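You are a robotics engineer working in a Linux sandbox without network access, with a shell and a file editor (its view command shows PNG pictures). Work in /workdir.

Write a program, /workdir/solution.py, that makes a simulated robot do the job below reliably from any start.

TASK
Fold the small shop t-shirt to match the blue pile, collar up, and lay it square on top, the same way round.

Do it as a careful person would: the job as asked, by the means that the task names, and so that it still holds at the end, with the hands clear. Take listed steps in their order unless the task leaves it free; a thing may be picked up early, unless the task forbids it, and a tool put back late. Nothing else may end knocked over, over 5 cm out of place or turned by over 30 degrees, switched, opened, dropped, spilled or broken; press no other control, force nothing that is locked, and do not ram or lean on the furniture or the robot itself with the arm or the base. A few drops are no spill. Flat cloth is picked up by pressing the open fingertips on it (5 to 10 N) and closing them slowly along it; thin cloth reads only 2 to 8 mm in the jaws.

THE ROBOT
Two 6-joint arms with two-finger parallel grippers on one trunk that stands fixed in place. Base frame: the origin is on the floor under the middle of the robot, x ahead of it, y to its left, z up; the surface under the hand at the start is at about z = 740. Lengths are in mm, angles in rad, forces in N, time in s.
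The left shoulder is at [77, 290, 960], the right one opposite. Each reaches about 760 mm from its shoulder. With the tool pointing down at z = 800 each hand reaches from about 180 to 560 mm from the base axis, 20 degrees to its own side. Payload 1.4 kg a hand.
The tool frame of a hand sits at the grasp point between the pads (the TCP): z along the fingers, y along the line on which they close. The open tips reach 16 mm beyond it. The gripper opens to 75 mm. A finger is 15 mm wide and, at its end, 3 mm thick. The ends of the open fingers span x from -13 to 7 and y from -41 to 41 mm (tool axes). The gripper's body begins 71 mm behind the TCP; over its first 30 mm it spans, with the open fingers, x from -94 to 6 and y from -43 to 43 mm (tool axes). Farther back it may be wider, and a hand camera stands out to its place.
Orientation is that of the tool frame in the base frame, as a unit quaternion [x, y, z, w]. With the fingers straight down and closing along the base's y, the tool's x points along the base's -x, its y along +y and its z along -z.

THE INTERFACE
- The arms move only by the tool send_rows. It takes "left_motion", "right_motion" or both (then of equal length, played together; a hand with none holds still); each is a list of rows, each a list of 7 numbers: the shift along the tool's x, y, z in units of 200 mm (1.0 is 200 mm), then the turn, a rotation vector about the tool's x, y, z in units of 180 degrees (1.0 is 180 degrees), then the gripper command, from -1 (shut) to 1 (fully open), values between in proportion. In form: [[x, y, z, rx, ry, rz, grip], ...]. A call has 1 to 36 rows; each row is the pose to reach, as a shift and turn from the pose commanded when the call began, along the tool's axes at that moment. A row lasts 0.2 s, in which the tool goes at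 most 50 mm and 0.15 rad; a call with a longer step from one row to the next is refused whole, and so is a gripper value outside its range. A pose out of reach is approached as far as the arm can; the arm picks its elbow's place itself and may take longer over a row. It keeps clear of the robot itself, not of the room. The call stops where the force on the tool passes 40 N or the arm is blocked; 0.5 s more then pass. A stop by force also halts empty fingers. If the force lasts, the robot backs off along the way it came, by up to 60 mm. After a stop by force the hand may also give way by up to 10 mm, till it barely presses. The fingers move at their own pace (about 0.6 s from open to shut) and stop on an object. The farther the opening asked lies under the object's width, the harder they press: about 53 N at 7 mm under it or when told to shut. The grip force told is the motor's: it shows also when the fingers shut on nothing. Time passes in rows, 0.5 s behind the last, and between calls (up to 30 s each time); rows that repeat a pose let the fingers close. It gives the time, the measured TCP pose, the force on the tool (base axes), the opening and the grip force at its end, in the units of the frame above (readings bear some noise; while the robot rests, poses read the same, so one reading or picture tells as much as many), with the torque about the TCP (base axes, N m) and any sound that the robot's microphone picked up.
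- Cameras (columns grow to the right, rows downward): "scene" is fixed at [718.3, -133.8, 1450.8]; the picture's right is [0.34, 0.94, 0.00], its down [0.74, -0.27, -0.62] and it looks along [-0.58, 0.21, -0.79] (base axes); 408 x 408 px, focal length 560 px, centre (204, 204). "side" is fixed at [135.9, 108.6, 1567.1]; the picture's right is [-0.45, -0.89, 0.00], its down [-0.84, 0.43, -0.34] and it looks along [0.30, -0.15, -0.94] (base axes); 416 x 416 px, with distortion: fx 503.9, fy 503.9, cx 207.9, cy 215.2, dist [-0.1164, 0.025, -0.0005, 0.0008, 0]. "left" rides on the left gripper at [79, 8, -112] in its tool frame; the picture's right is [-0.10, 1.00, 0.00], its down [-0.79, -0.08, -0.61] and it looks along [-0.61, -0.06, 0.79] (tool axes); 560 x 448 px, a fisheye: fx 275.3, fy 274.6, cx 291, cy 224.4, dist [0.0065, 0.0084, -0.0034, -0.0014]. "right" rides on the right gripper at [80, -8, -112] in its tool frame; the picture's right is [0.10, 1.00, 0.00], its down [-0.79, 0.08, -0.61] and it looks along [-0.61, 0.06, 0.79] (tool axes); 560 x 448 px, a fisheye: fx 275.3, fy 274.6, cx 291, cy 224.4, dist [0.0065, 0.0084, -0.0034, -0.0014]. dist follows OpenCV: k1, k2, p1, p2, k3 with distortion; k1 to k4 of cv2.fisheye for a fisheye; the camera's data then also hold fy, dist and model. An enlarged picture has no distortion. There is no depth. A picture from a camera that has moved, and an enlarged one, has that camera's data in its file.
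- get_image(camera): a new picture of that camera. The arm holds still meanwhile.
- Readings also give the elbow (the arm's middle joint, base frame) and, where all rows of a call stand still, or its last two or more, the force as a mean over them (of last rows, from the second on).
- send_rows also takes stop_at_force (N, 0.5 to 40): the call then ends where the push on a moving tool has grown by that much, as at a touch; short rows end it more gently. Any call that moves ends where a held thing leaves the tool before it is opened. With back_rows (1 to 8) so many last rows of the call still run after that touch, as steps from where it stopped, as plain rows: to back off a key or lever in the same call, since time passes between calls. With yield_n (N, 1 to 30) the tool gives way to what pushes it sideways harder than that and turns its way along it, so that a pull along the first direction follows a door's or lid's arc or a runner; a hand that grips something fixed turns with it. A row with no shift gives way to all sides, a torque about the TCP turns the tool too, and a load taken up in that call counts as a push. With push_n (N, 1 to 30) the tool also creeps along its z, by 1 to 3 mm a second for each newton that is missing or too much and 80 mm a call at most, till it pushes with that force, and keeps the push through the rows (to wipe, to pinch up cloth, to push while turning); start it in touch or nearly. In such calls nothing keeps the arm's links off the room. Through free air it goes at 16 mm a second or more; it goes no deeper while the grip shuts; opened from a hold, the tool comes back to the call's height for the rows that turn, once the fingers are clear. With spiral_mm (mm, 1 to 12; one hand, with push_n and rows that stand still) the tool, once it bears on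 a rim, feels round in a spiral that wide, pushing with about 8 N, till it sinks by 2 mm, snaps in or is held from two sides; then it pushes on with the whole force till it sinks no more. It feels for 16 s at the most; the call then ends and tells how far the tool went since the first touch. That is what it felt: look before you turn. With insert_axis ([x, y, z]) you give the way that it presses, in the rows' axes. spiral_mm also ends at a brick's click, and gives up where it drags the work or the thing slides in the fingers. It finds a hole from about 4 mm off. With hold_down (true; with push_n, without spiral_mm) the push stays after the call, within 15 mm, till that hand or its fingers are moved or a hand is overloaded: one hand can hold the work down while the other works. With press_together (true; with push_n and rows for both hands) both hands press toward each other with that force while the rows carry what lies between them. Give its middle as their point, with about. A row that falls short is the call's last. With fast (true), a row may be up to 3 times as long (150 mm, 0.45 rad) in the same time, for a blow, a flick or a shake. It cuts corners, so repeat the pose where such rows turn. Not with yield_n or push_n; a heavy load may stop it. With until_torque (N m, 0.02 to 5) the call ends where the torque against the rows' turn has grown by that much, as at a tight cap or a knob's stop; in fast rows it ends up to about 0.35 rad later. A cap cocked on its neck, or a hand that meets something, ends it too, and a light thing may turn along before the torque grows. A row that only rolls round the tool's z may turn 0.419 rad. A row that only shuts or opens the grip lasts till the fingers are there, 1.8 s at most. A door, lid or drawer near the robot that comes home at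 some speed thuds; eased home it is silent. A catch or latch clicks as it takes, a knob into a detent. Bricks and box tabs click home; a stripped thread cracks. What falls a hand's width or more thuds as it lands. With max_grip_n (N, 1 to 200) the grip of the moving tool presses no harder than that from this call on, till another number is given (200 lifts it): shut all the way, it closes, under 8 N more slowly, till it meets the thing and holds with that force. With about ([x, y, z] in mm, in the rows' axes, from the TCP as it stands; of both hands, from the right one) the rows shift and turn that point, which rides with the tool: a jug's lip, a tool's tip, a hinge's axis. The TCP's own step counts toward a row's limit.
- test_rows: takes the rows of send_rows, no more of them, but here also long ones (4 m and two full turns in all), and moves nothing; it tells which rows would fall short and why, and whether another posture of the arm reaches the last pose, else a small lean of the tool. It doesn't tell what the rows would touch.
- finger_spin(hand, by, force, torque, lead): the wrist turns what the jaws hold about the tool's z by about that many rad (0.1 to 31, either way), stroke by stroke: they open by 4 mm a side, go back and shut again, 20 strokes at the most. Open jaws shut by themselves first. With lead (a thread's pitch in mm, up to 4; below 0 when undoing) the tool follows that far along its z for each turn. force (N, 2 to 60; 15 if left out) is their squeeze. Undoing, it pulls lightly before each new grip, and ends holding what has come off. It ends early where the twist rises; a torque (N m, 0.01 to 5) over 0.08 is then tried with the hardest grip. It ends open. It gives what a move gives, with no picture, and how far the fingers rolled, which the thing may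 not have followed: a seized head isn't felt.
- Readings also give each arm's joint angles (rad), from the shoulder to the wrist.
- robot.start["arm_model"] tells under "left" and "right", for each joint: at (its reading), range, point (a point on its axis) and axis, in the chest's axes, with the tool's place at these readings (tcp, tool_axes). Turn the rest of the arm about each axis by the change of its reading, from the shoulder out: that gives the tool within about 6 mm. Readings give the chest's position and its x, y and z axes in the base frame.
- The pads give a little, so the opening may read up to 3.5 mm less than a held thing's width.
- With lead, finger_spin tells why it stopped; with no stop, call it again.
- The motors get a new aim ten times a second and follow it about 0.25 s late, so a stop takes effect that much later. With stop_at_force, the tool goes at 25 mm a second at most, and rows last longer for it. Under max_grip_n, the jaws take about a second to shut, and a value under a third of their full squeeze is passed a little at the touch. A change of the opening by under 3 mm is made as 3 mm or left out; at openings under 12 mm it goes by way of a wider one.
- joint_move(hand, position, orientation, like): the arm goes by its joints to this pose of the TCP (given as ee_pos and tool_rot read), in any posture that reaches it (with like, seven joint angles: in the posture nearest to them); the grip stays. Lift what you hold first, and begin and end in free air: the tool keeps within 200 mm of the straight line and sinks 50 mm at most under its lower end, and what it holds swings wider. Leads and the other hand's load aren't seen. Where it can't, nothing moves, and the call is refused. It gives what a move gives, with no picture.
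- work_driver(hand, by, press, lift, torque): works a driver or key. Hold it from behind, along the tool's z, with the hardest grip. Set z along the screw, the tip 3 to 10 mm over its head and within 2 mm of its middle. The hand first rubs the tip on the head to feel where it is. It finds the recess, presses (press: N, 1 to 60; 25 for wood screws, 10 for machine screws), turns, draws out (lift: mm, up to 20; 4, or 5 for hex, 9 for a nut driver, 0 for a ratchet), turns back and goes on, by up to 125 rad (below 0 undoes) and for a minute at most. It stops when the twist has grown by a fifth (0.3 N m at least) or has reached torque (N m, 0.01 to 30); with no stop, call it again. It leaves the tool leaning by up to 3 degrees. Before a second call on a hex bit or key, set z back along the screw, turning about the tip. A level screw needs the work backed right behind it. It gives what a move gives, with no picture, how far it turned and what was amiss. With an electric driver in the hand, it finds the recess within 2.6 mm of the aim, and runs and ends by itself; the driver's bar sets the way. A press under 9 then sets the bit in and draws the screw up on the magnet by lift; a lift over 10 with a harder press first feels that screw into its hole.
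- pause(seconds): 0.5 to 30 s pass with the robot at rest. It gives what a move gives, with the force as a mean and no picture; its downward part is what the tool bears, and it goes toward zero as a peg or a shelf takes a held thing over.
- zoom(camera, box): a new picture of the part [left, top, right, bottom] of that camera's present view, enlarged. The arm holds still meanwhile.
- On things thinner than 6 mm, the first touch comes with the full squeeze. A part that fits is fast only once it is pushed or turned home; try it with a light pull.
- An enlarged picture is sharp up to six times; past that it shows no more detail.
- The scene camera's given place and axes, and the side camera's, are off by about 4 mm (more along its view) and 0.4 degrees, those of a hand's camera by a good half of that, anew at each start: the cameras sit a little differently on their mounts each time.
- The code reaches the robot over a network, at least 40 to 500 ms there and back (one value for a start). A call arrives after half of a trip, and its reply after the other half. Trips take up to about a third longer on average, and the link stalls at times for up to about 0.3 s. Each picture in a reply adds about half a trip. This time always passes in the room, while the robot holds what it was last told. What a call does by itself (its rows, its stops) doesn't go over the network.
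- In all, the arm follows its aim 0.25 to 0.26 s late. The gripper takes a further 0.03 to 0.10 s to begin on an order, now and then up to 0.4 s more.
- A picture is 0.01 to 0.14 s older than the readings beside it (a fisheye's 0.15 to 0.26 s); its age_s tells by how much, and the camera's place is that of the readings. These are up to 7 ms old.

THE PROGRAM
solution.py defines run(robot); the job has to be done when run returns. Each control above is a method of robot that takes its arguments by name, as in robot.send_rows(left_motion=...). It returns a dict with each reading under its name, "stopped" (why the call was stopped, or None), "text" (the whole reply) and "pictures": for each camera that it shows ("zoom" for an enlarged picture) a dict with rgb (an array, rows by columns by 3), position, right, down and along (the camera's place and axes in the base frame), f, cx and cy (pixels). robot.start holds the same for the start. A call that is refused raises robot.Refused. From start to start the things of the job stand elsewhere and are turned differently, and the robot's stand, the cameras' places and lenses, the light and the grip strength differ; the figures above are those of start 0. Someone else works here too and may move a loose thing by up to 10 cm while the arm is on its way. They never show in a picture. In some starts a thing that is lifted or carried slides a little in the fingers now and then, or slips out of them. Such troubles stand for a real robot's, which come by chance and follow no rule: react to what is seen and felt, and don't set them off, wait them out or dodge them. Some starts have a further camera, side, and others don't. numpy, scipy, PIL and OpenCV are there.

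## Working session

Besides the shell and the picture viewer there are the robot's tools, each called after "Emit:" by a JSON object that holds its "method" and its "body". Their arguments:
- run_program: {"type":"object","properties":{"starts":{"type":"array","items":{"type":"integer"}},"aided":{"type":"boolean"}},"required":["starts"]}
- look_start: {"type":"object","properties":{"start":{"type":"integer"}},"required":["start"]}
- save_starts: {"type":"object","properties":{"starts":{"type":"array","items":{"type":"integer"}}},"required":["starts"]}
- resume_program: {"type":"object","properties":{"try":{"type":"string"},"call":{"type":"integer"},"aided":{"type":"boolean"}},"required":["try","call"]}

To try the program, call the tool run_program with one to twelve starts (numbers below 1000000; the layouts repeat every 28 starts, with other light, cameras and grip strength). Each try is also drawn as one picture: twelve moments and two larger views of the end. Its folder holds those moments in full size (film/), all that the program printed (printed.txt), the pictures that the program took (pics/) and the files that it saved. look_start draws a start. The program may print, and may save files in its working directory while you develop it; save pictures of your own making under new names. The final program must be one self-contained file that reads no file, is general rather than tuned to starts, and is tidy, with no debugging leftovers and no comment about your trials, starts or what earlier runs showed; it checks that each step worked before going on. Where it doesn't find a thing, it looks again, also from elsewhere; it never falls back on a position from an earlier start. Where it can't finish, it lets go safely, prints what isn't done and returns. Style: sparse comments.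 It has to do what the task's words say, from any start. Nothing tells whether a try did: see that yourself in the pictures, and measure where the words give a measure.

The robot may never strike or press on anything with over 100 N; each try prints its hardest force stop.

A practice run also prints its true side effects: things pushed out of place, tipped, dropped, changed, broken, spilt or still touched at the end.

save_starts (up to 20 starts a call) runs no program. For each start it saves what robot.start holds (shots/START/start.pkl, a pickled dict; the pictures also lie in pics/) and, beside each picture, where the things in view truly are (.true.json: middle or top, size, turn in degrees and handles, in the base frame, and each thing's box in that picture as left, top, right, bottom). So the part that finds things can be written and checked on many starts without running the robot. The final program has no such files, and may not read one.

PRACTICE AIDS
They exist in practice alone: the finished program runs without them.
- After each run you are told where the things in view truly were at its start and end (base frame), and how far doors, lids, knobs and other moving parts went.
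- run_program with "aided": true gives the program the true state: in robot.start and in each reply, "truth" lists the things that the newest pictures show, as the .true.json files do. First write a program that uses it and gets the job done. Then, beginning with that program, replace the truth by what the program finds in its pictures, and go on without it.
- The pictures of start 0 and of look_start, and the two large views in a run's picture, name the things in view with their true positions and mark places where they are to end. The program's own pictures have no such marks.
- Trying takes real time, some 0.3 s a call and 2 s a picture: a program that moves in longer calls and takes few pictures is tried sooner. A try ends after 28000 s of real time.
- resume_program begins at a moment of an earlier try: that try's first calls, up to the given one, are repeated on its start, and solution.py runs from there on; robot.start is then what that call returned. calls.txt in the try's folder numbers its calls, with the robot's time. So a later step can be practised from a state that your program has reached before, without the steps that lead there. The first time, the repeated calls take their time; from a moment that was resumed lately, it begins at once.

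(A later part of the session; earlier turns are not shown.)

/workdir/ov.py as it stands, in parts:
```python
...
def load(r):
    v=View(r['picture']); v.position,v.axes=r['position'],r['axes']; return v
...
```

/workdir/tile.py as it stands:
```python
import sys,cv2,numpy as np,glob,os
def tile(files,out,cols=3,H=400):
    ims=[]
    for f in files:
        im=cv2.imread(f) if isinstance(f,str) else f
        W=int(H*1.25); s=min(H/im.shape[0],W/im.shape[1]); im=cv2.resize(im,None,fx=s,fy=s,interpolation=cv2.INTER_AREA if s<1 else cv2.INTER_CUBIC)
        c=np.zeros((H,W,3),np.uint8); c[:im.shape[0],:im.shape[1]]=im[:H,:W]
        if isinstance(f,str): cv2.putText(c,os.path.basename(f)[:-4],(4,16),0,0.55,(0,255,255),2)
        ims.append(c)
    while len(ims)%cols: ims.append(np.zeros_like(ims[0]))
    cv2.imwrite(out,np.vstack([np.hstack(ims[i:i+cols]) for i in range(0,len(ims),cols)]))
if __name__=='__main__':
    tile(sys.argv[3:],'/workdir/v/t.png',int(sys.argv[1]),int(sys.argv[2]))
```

View /workdir/start0/pics/000_scene.png

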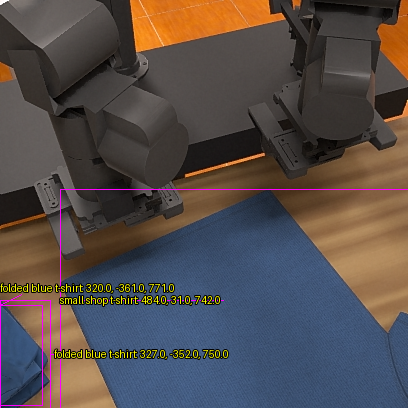

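```bash
cd /workdir && python3 tile.py 4 330 runs/009_start253/s13_side_side.jpg runs/009_start253/s27_side_side.jpg runs/024_start253/s05_up_side.jpg runs/024_start253/s18_end_side.jpg runs/029_start253/s12_end_side.jpg runs/031_start253/s03_curve_side.jpg runs/031_start253/s08_mid_side.jpg runs/031_start253/s13_end_right.jpg; cat runs/024_start253/log.txt runs/029_start253/log.txt runs/031_start253/log.txt | cut -c1-190
```

```text
variant 1
hover #3 t=115.8/8 left tip=[547.2  69.9 768.2] err=[4.8 3.8 8.2] cmd=[-10.9 -10.8 -23.5] rerr=[ 0.4 -1.3 -0.3] F=[ 1.2 -0.4  1.9] w=62.7
hover #3 t=115.8/8 right tip=[ 525.8 -101.4  756.1] err=[-7.8  0.2 -3.9] cmd=[16.6 -2.4 -3.8] rerr=[-0.2  0.8  0.6] F=[-5.2 -0.9 -0.2] w=62.0
pressed #8 t=120.8/31 left tip=[547.8  67.4 752. ] err=[ 5.3  1.3 -8. ] cmd=[-11.4  -8.3 -38. ] rerr=[-0.3 -1.3  0.1] F=[-4.3  3.4  8. ] w=62.9
pressed #8 t=120.8/31 right tip=[527.2 -99.1 744.3] err=[ -6.5   2.5 -15.7] cmd=[ 15.2  -4.8 -20.9] rerr=[ 0.8  1.2 -0. ] F=[-5.9 -2.2  7.6] w=62.3
closed #11 t=133.8/101 left tip=[544.1  61.4 751.7] err=[ 1.7 -4.8 -8.3] cmd=[ -7.7  -2.3 -37.7] rerr=[-2.5  0.1  0.2] F=[-6.4  2.1  6.9] w=4.4
closed #11 t=133.8/101 right tip=[530.3 -93.1 745.4] err=[ -3.3   8.6 -14.6] cmd=[ 12.1 -10.8 -22. ] rerr=[ 2.7  0.8 -0.1] F=[-4.3 -1.8  7.9] w=6.2
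moved #14 t=137.8/127 left tip=[550.3  69.3 993.6] err=[ -4.4  -2.2 -11.4] cmd=[ 4.4  2.2 11.4] rerr=[ 0.6  0.8 -1.5] F=[-1.2  1.1 -3. ] w=4.4
moved #14 t=137.8/127 right tip=[ 534.3 -100.5  986.8] err=[-11.    7.8 -18.2] cmd=[11.  -7.8 18.2] rerr=[1.  2.7 3.5] F=[-1.  -0.1 -3.2] w=4.8
moved #19 t=140.7/145 left tip=[427.2  80.2 906.8] err=[2.3 1.9 1.8] cmd=[-2.3 -1.9 -1.8] rerr=[ 0.4 -0.5 -0. ] F=[ 5.7 -3.   0.1] w=4.4
moved #19 t=140.7/145 right tip=[408.9 -95.4 903.1] err=[-6.6  6.1 -1.9] cmd=[ 6.6 -6.1  1.9] rerr=[0.8 1.  1.7] F=[4.4 2.5 1.4] w=4.8
moved #23 t=142.6/159 left tip=[358.5  82.6 843.1] err=[3.5 0.7 3.1] cmd=[-3.5 -0.7 -3.1] rerr=[ 0.1 -1.2 -1. ] F=[ 4.4 -2.1 -0.5] w=4.4
moved #23 t=142.6/159 right tip=[338.5 -92.6 840.5] err=[-7.1  5.2  0.5] cmd=[ 7.1 -5.2 -0.5] rerr=[1.2 0.6 2.7] F=[5.1 2.5 0.1] w=4.8
moved #27 t=145.0/175 left tip=[294.8  83.2 774.5] err=[11.7 -2.6 14.5] cmd=[-11.7   2.6 -14.5] rerr=[-1.6 -2.7 -0.8] F=[ 0.4 -0.4  3.9] w=4.4
moved #27 t=145.0/175 right tip=[271.6 -87.3 773.4] err=[-2.1  6.7 13.4] cmd=[  2.1  -6.7 -13.4] rerr=[ 3.  -1.1  2.8] F=[0.  0.3 2.9] w=4.8
moved #31 t=147.7/192 left tip=[245.5  99.8 825.8] err=[ 2.4 11.9 -4.2] cmd=[ -2.4 -11.9   4.2] rerr=[ 2.  -1.3 -0.1] F=[-0.3  1.  -2. ] w=30.4
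moved #31 t=147.7/192 right tip=[ 221.1 -101.4  826.2] err=[-12.6  -9.5  -3.8] cmd=[12.6  9.5  3.8] rerr=[-0.3  0.6  1.7] F=[ 1.4 -1.5 -2.1] w=29.9
variant 0
hover #2 t=155.1/6 left tip=[456.3  -9.7 764.7] err=[0.3 1.8 0.7] cmd=[  1.6 -11.5  -2.1] rerr=[0.  0.3 0.6] F=[-3.1  2.3  0.9] w=42.2
pressed #7 t=160.0/28 left tip=[459.6 -13.7 750. ] err=[  3.7  -2.2 -14. ] cmd=[ -1.7  -7.5 -16.5] rerr=[-0.8 -0.9  0.3] F=[0.2 1.  6.5] w=42.2
closed #9 t=172.5/89 left tip=[456.6 -16.8 750.8] err=[  0.6  -5.3 -13.2] cmd=[  1.3  -4.4 -17.3] rerr=[-1.8 -0.  -0.1] F=[-4.6  4.1  6.1] w=6.4
  strain 10.3 [537.9 -14.4 797. ] q [ 29.1  67.6  40.1  55.   66.1 -61.1]
  strain 8.3 [566.5  31.5 797. ] q [ 23.8  67.6  40.1  53.2  67.6 -51.4]
  strain 4.5 [582.2  83.2 797. ] q [ 18.6  67.4  40.1  53.9  69.6 -42.4]
moved #12 t=176.8/111 left tip=[573.6 138.8 778.8] err=[-10.4   1.6 -18.2] cmd=[10.4 -1.6 18.2] rerr=[ 0.4  2.6 -1.4] F=[ 7.  -2.6 -0.5] w=3.3
moved #16 t=179.7/127 left tip=[494.7 277.3 781.3] err=[-14.8   0.3 -15.7] cmd=[14.8 -0.3 15.7] rerr=[ 0.1  4.1 -2.2] F=[ 4.3 -0.7 -1.3] w=3.3
moved #20 t=182.4/143 left tip=[348.6 325.  793.3] err=[-9.3  1.9 -3.7] cmd=[ 9.3 -1.9  3.7] rerr=[-0.1  3.2 -2.3] F=[ 2.4  1.1 -1.1] w=3.3
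variant 0
hover #3 t=201.0/160 right tip=[321.7 203.1 765. ] err=[-1.  -0.6  0.3] cmd=[ 4.8  6.  -0.1] rerr=[ 0.1  0.2 -0.2] F=[-2.5 -2.9  1.5] w=48.0
pressed #4 t=202.0/160 right tip=[322.7 205.2 760.5] err=[ 0.   1.5 -4.3] cmd=[ 3.8  3.9 -3.6] rerr=[ 0.5 -0.2  0.2] F=[-1.7 -2.9  2.4] w=48.0
under #5 t=203.4/164 right tip=[343.3 226.8 761.8] err=[20.6 23.1 -3. ] cmd=[ 6.2  1.6 -2.9] rerr=[ 1.6 -0.9  0.1] F=[-4.8 -5.3  1.2] w=48.0
closed #7 t=205.7/177 right tip=[342.2 225.5 755.5] err=[19.5 21.9 -9.2] cmd=[ 7.3  2.8 -5.6] rerr=[ 1.1 -0.4  0.3] F=[-3.3 -4.9  3.4] w=7.5
[array([323., 181., 795.]), array([308., 136., 795.]), array([297.,  90., 795.]), array([289.,  44., 795.]), array([287.,  -2., 795.]), array([290., -48., 795.]), array([297., -94., 795.]), 
moved #9 t=210.9/206 right tip=[ 304.9 -143.9  792.1] err=[-6.2 -4.  -2.9] cmd=[6.2 4.  2.9] rerr=[-1.1  0.9 -1.2] F=[-3.2  1.3  0.7] w=4.8
moved #13 t=215.0/236 right tip=[ 385.2 -353.8  880.1] err=[-4.6  2.2  0. ] cmd=[ 4.6 -2.2 -0. ] rerr=[ 0.5  0.6 -0.6] F=[-5.   2.4 -0.9] w=4.6
moved #16 t=217.3/254 right tip=[ 417.9 -445.1  869. ] err=[-6.1  4.9 -1. ] cmd=[ 6.1 -4.9  1. ] rerr=[ 0.9  0.9 -0.6] F=[-5.1  3.7 -1.4] w=4.6
moved #19 t=219.9/273 right tip=[ 443.8 -517.5  802.3] err=[-9.3 12.4  2.3] cmd=[  9.3 -12.4  -2.3] rerr=[ 2.1  2.1 -0.1] F=[-6.1  5.4  1.5] w=4.6
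moved #22 t=223.0/289 right tip=[ 468.4 -589.6  866.9] err=[ -5.2  -3.4 -13.1] cmd=[ 5.2  3.4 13.1] rerr=[0.9 1.8 0.2] F=[ 5.5 -5.1  1. ] w=49.7
  strain 14.1 [ 414.6 -453.4  980. ] q [-14.   32.6  60.7  84.6 103.4 -38.9]
```

View /workdir/v/t.png

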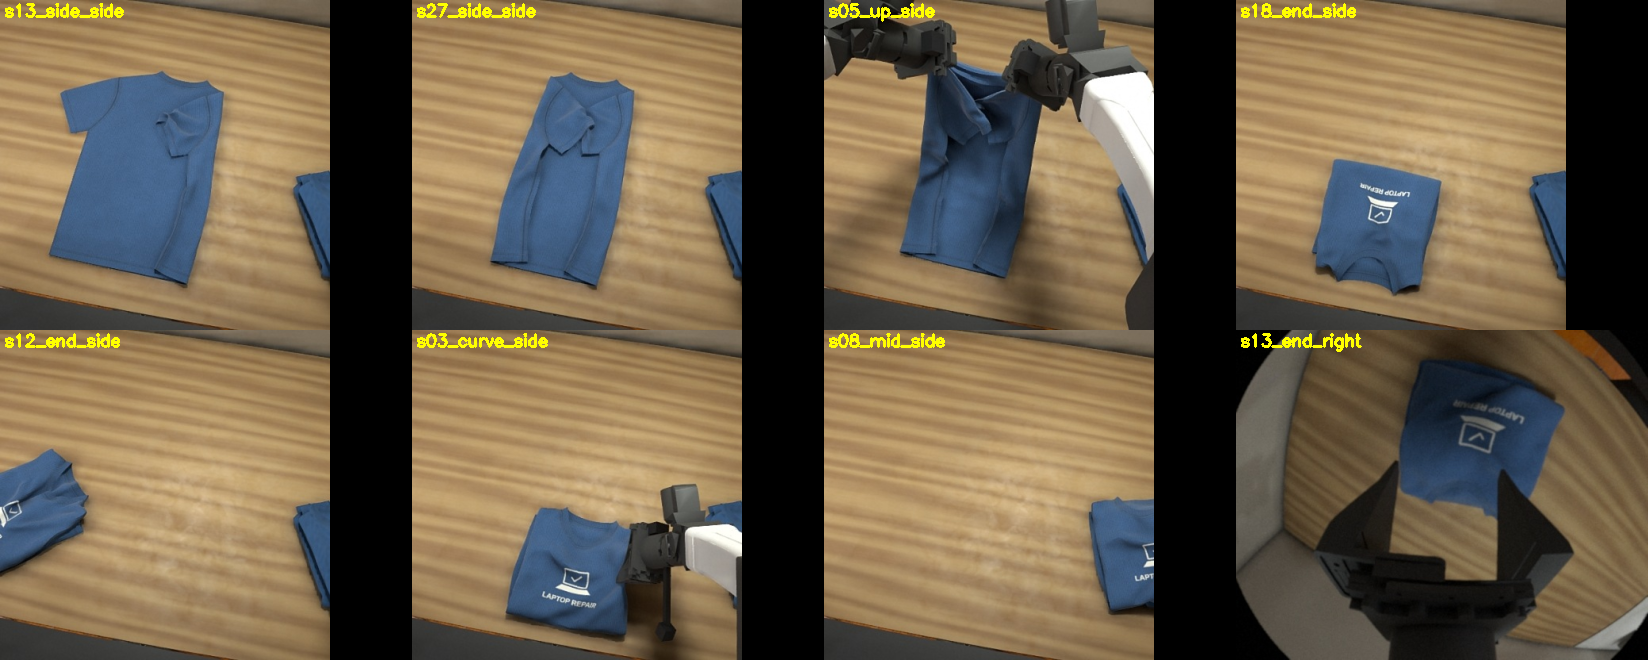

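```bash
cd /workdir && ls runs/021_start253 runs/021_start253/film; cat runs/021_start253/log.txt | cut -c1-170; python3 -c "
import pickle,json
L=pickle.load(open('layouts.pkl','rb'))
for k,v in L.items(): print(k,{a:(b.round() if hasattr(b,'round') else round(b)) for a,b in v.items()})
print(json.dumps(json.load(open('shots/0/pics/000_scene.true.json')))[:1800])
"; python3 tile.py 3 420 runs/021_start253/s0*.jpg runs/021_start253/film/*11*
```

```text
runs/021_start253:
calls.txt
film
film.png
log.txt
pics
printed.txt
rec.pkl
s01_near_side.jpg
s02_near_scene.jpg
solution.py

runs/021_start253/film:
00_86s.png
01_86s.png
02_94s.png
03_94s.png
04_100s.png
05_100s.png
06_106s.png
07_106s.png
08_110s.png
09_110s.png
10_111s.png
11_111s.png
variant 0
pressed #8 t=100.5/18 right tip=[466.5 -30.1 738.2] err=[  2.    0.8 -19.8] cmd=[  2.3   7.  -17.9] rerr=[-0.  -0.4 -0.2] F=[-7.3 -5.6  5.3] w=49.1
slid #9 t=102.3/25 right tip=[420.2 -19.2 739.5] err=[-44.4  11.6 -18.5] cmd=[-38.9   1.  -19.2] rerr=[ 1.2 -2.  -0.3] F=[6.4 0.7 7.6] w=49.1
slid #10 t=104.3/33 right tip=[325.7  -7.3 739.5] err=[46.6  5.2 19.2] cmd=[-46.6  -5.2 -19.2] rerr=[ 1.4 -9.5  0.4] F=[ 7.5  0.6 13.2] w=49.1
0 {'hem': array([228.,  -8.]), 'A': np.float64(9.0), 'pile': array([ 320., -361.]), 'P': 23}
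1 {'hem': array([246., -10.]), 'A': np.float64(-3.0), 'pile': array([ 424., -450.]), 'P': 20}
2 {'hem': array([252., -12.]), 'A': np.float64(22.0), 'pile': array([ 336., -332.]), 'P': 26}
3 {'hem': array([295., 164.]), 'A': np.float64(-2.0), 'pile': array([ 462., -398.]), 'P': -24}
5 {'hem': array([202.,  59.]), 'A': np.float64(5.0), 'pile': array([ 370., -360.]), 'P': 9}
6 {'hem': array([222., -74.]), 'A': np.float64(8.0), 'pile': array([ 378., -466.]), 'P': -3}
7 {'hem': array([262., 108.]), 'A': np.float64(8.0), 'pile': array([ 553., -400.]), 'P': 8}
8 {'hem': array([ 238., -172.]), 'A': np.float64(22.0), 'pile': array([ 442., -534.]), 'P': 2}
10 {'hem': array([272.,  36.]), 'A': np.float64(6.0), 'pile': array([ 410., -412.]), 'P': 11}
11 {'hem': array([194.,  82.]), 'A': np.float64(-4.0), 'pile': array([ 338., -439.]), 'P': -11}
12 {'hem': array([246.,  62.]), 'A': np.float64(1.0), 'pile': array([ 414., -452.]), 'P': 2}
14 {'hem': array([237.,  42.]), 'A': np.float64(-4.0), 'pile': array([ 423., -468.]), 'P': 29}
15 {'hem': array([221., 146.]), 'A': np.float64(-5.0), 'pile': array([ 416., -401.]), 'P': -24}
16 {'hem': array([281.,  61.]), 'A': np.float64(10.0), 'pile': array([ 440., -367.]), 'P': -8}
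17 {'hem': array([228.,  42.]), 'A': np.float64(-0.0), 'pile': array([ 374., -472.]), 'P': 11}
18 {'hem': array([200., 129.]), 'A': np.float64(-3.0), 'pile': array([ 316., -448.]), 'P': 13}
19 {'hem': array([288.,  63.]), 'A': np.float64(4.0), 'pile': array([ 534., -435.]), 'P': -18}
21 {'hem': array([277.,  25.]), 'A': np.float64(21.0), 'pile': array([ 332., -329.]), 'P': 6}
22 {'hem': array([ 246., -124.]), 'A': np.float64(24.0), 'pile': array([ 314., -455.]), 'P': -19}
23 {'hem': array([ 223., -136.]), 'A': np.float64(10.0), 'pile': array([ 336., -504.]), 'P': 16}
24 {'hem': array([242.,  23.]), 'A': np.float64(7.0), 'pile': array([ 373., -378.]), 'P': 9}
26 {'hem': array([238., -98.]), 'A': np.float64(12.0), 'pile': array([ 371., -593.]), 'P': -17}
{"time_s": 0.0, "things": [{"name": "small shop t-shirt", "centre": [484.0, 31.0, 742.0], "corners": [[200.0, 172.0, 743.0], [255.0, -188.0, 742.0], [651.0, -221.0, 743.0], [568.0, 322.0, 743.0]], "top_z": 747.0, "own_corners": [[255.0, -188.0, 742.0], [200.0, 172.0, 743.0], [568.0, 322.0, 743.0], [651.0, -221.0, 743.0]], "lies_open": 1.0, "neck": [705.0, 65.0, 742.0], "box": [60, 189, 408, 408]}, {"name": "folded blue t-shirt", "centre": [320.0, -361.0, 771.0], "size": [215.0, 244.0, 21.0], "yaw": -67.0, "tilt": 0, "foot_top_z": [761.0, 781.0], "box": [0, 305, 42, 405]}, {"name": "folded blue t-shirt", "centre": [327.0, -352.0, 750.0], "size": [215.0, 244.0, 21.0], "yaw": -69.0, "tilt": 0, "foot_top_z": [738.0, 762.0], "box": [0, 300, 50, 408]}]}
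```

View /workdir/v/t.png

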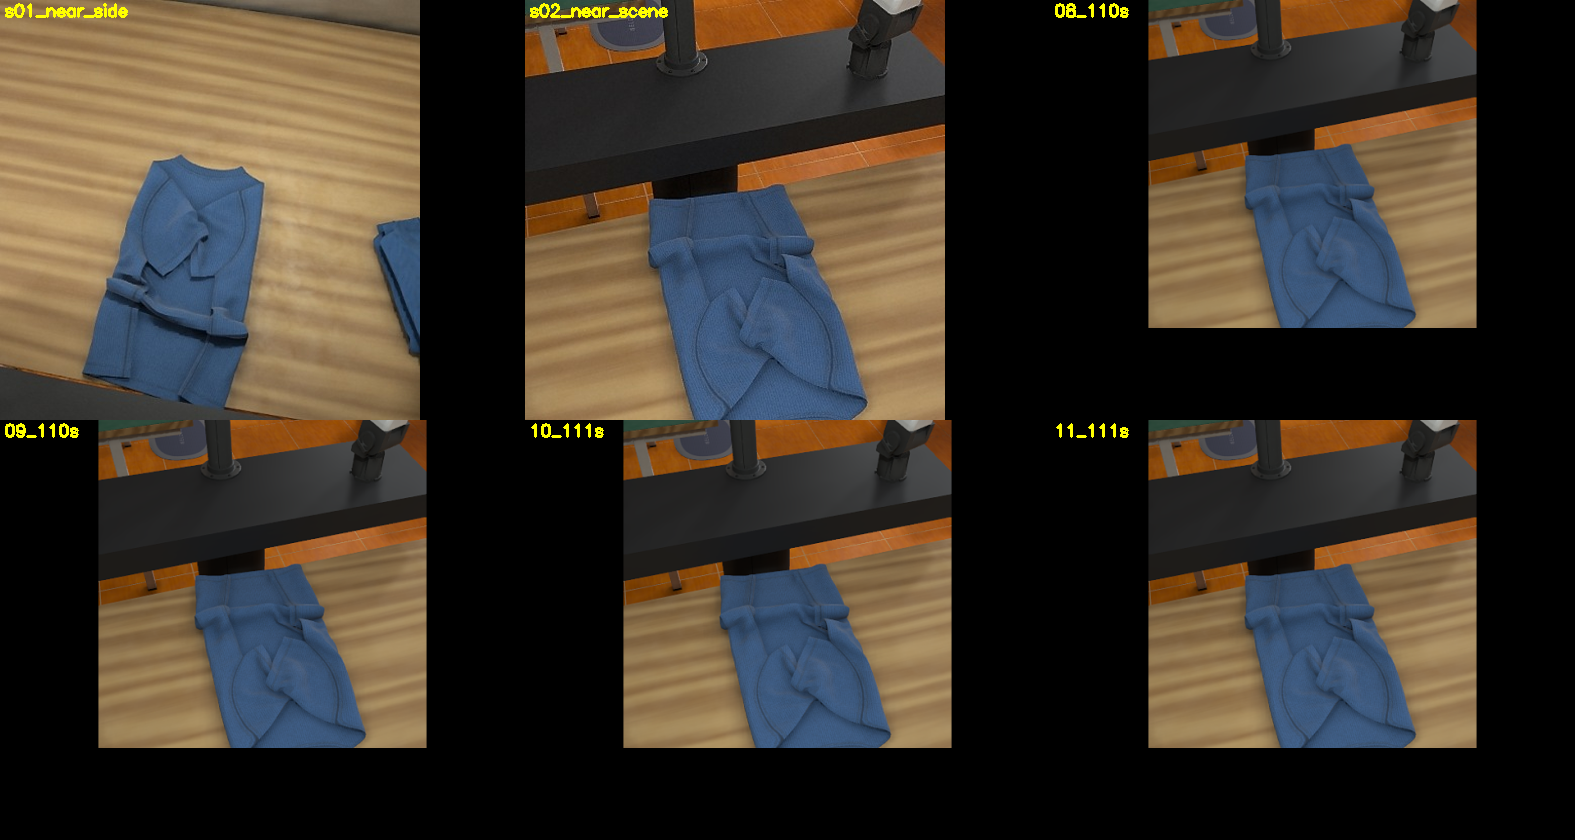

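```bash
cd /workdir && python3 tile.py 4 330 runs/024_start253/s10*.jpg runs/024_start253/s13*.jpg runs/024_start253/s14*.jpg runs/024_start253/s16*.jpg runs/031_start253/s05*.jpg runs/031_start253/s07*.jpg runs/031_start253/s09*.jpg runs/031_start253/s11*.jpg
```

```text
(no output)
```

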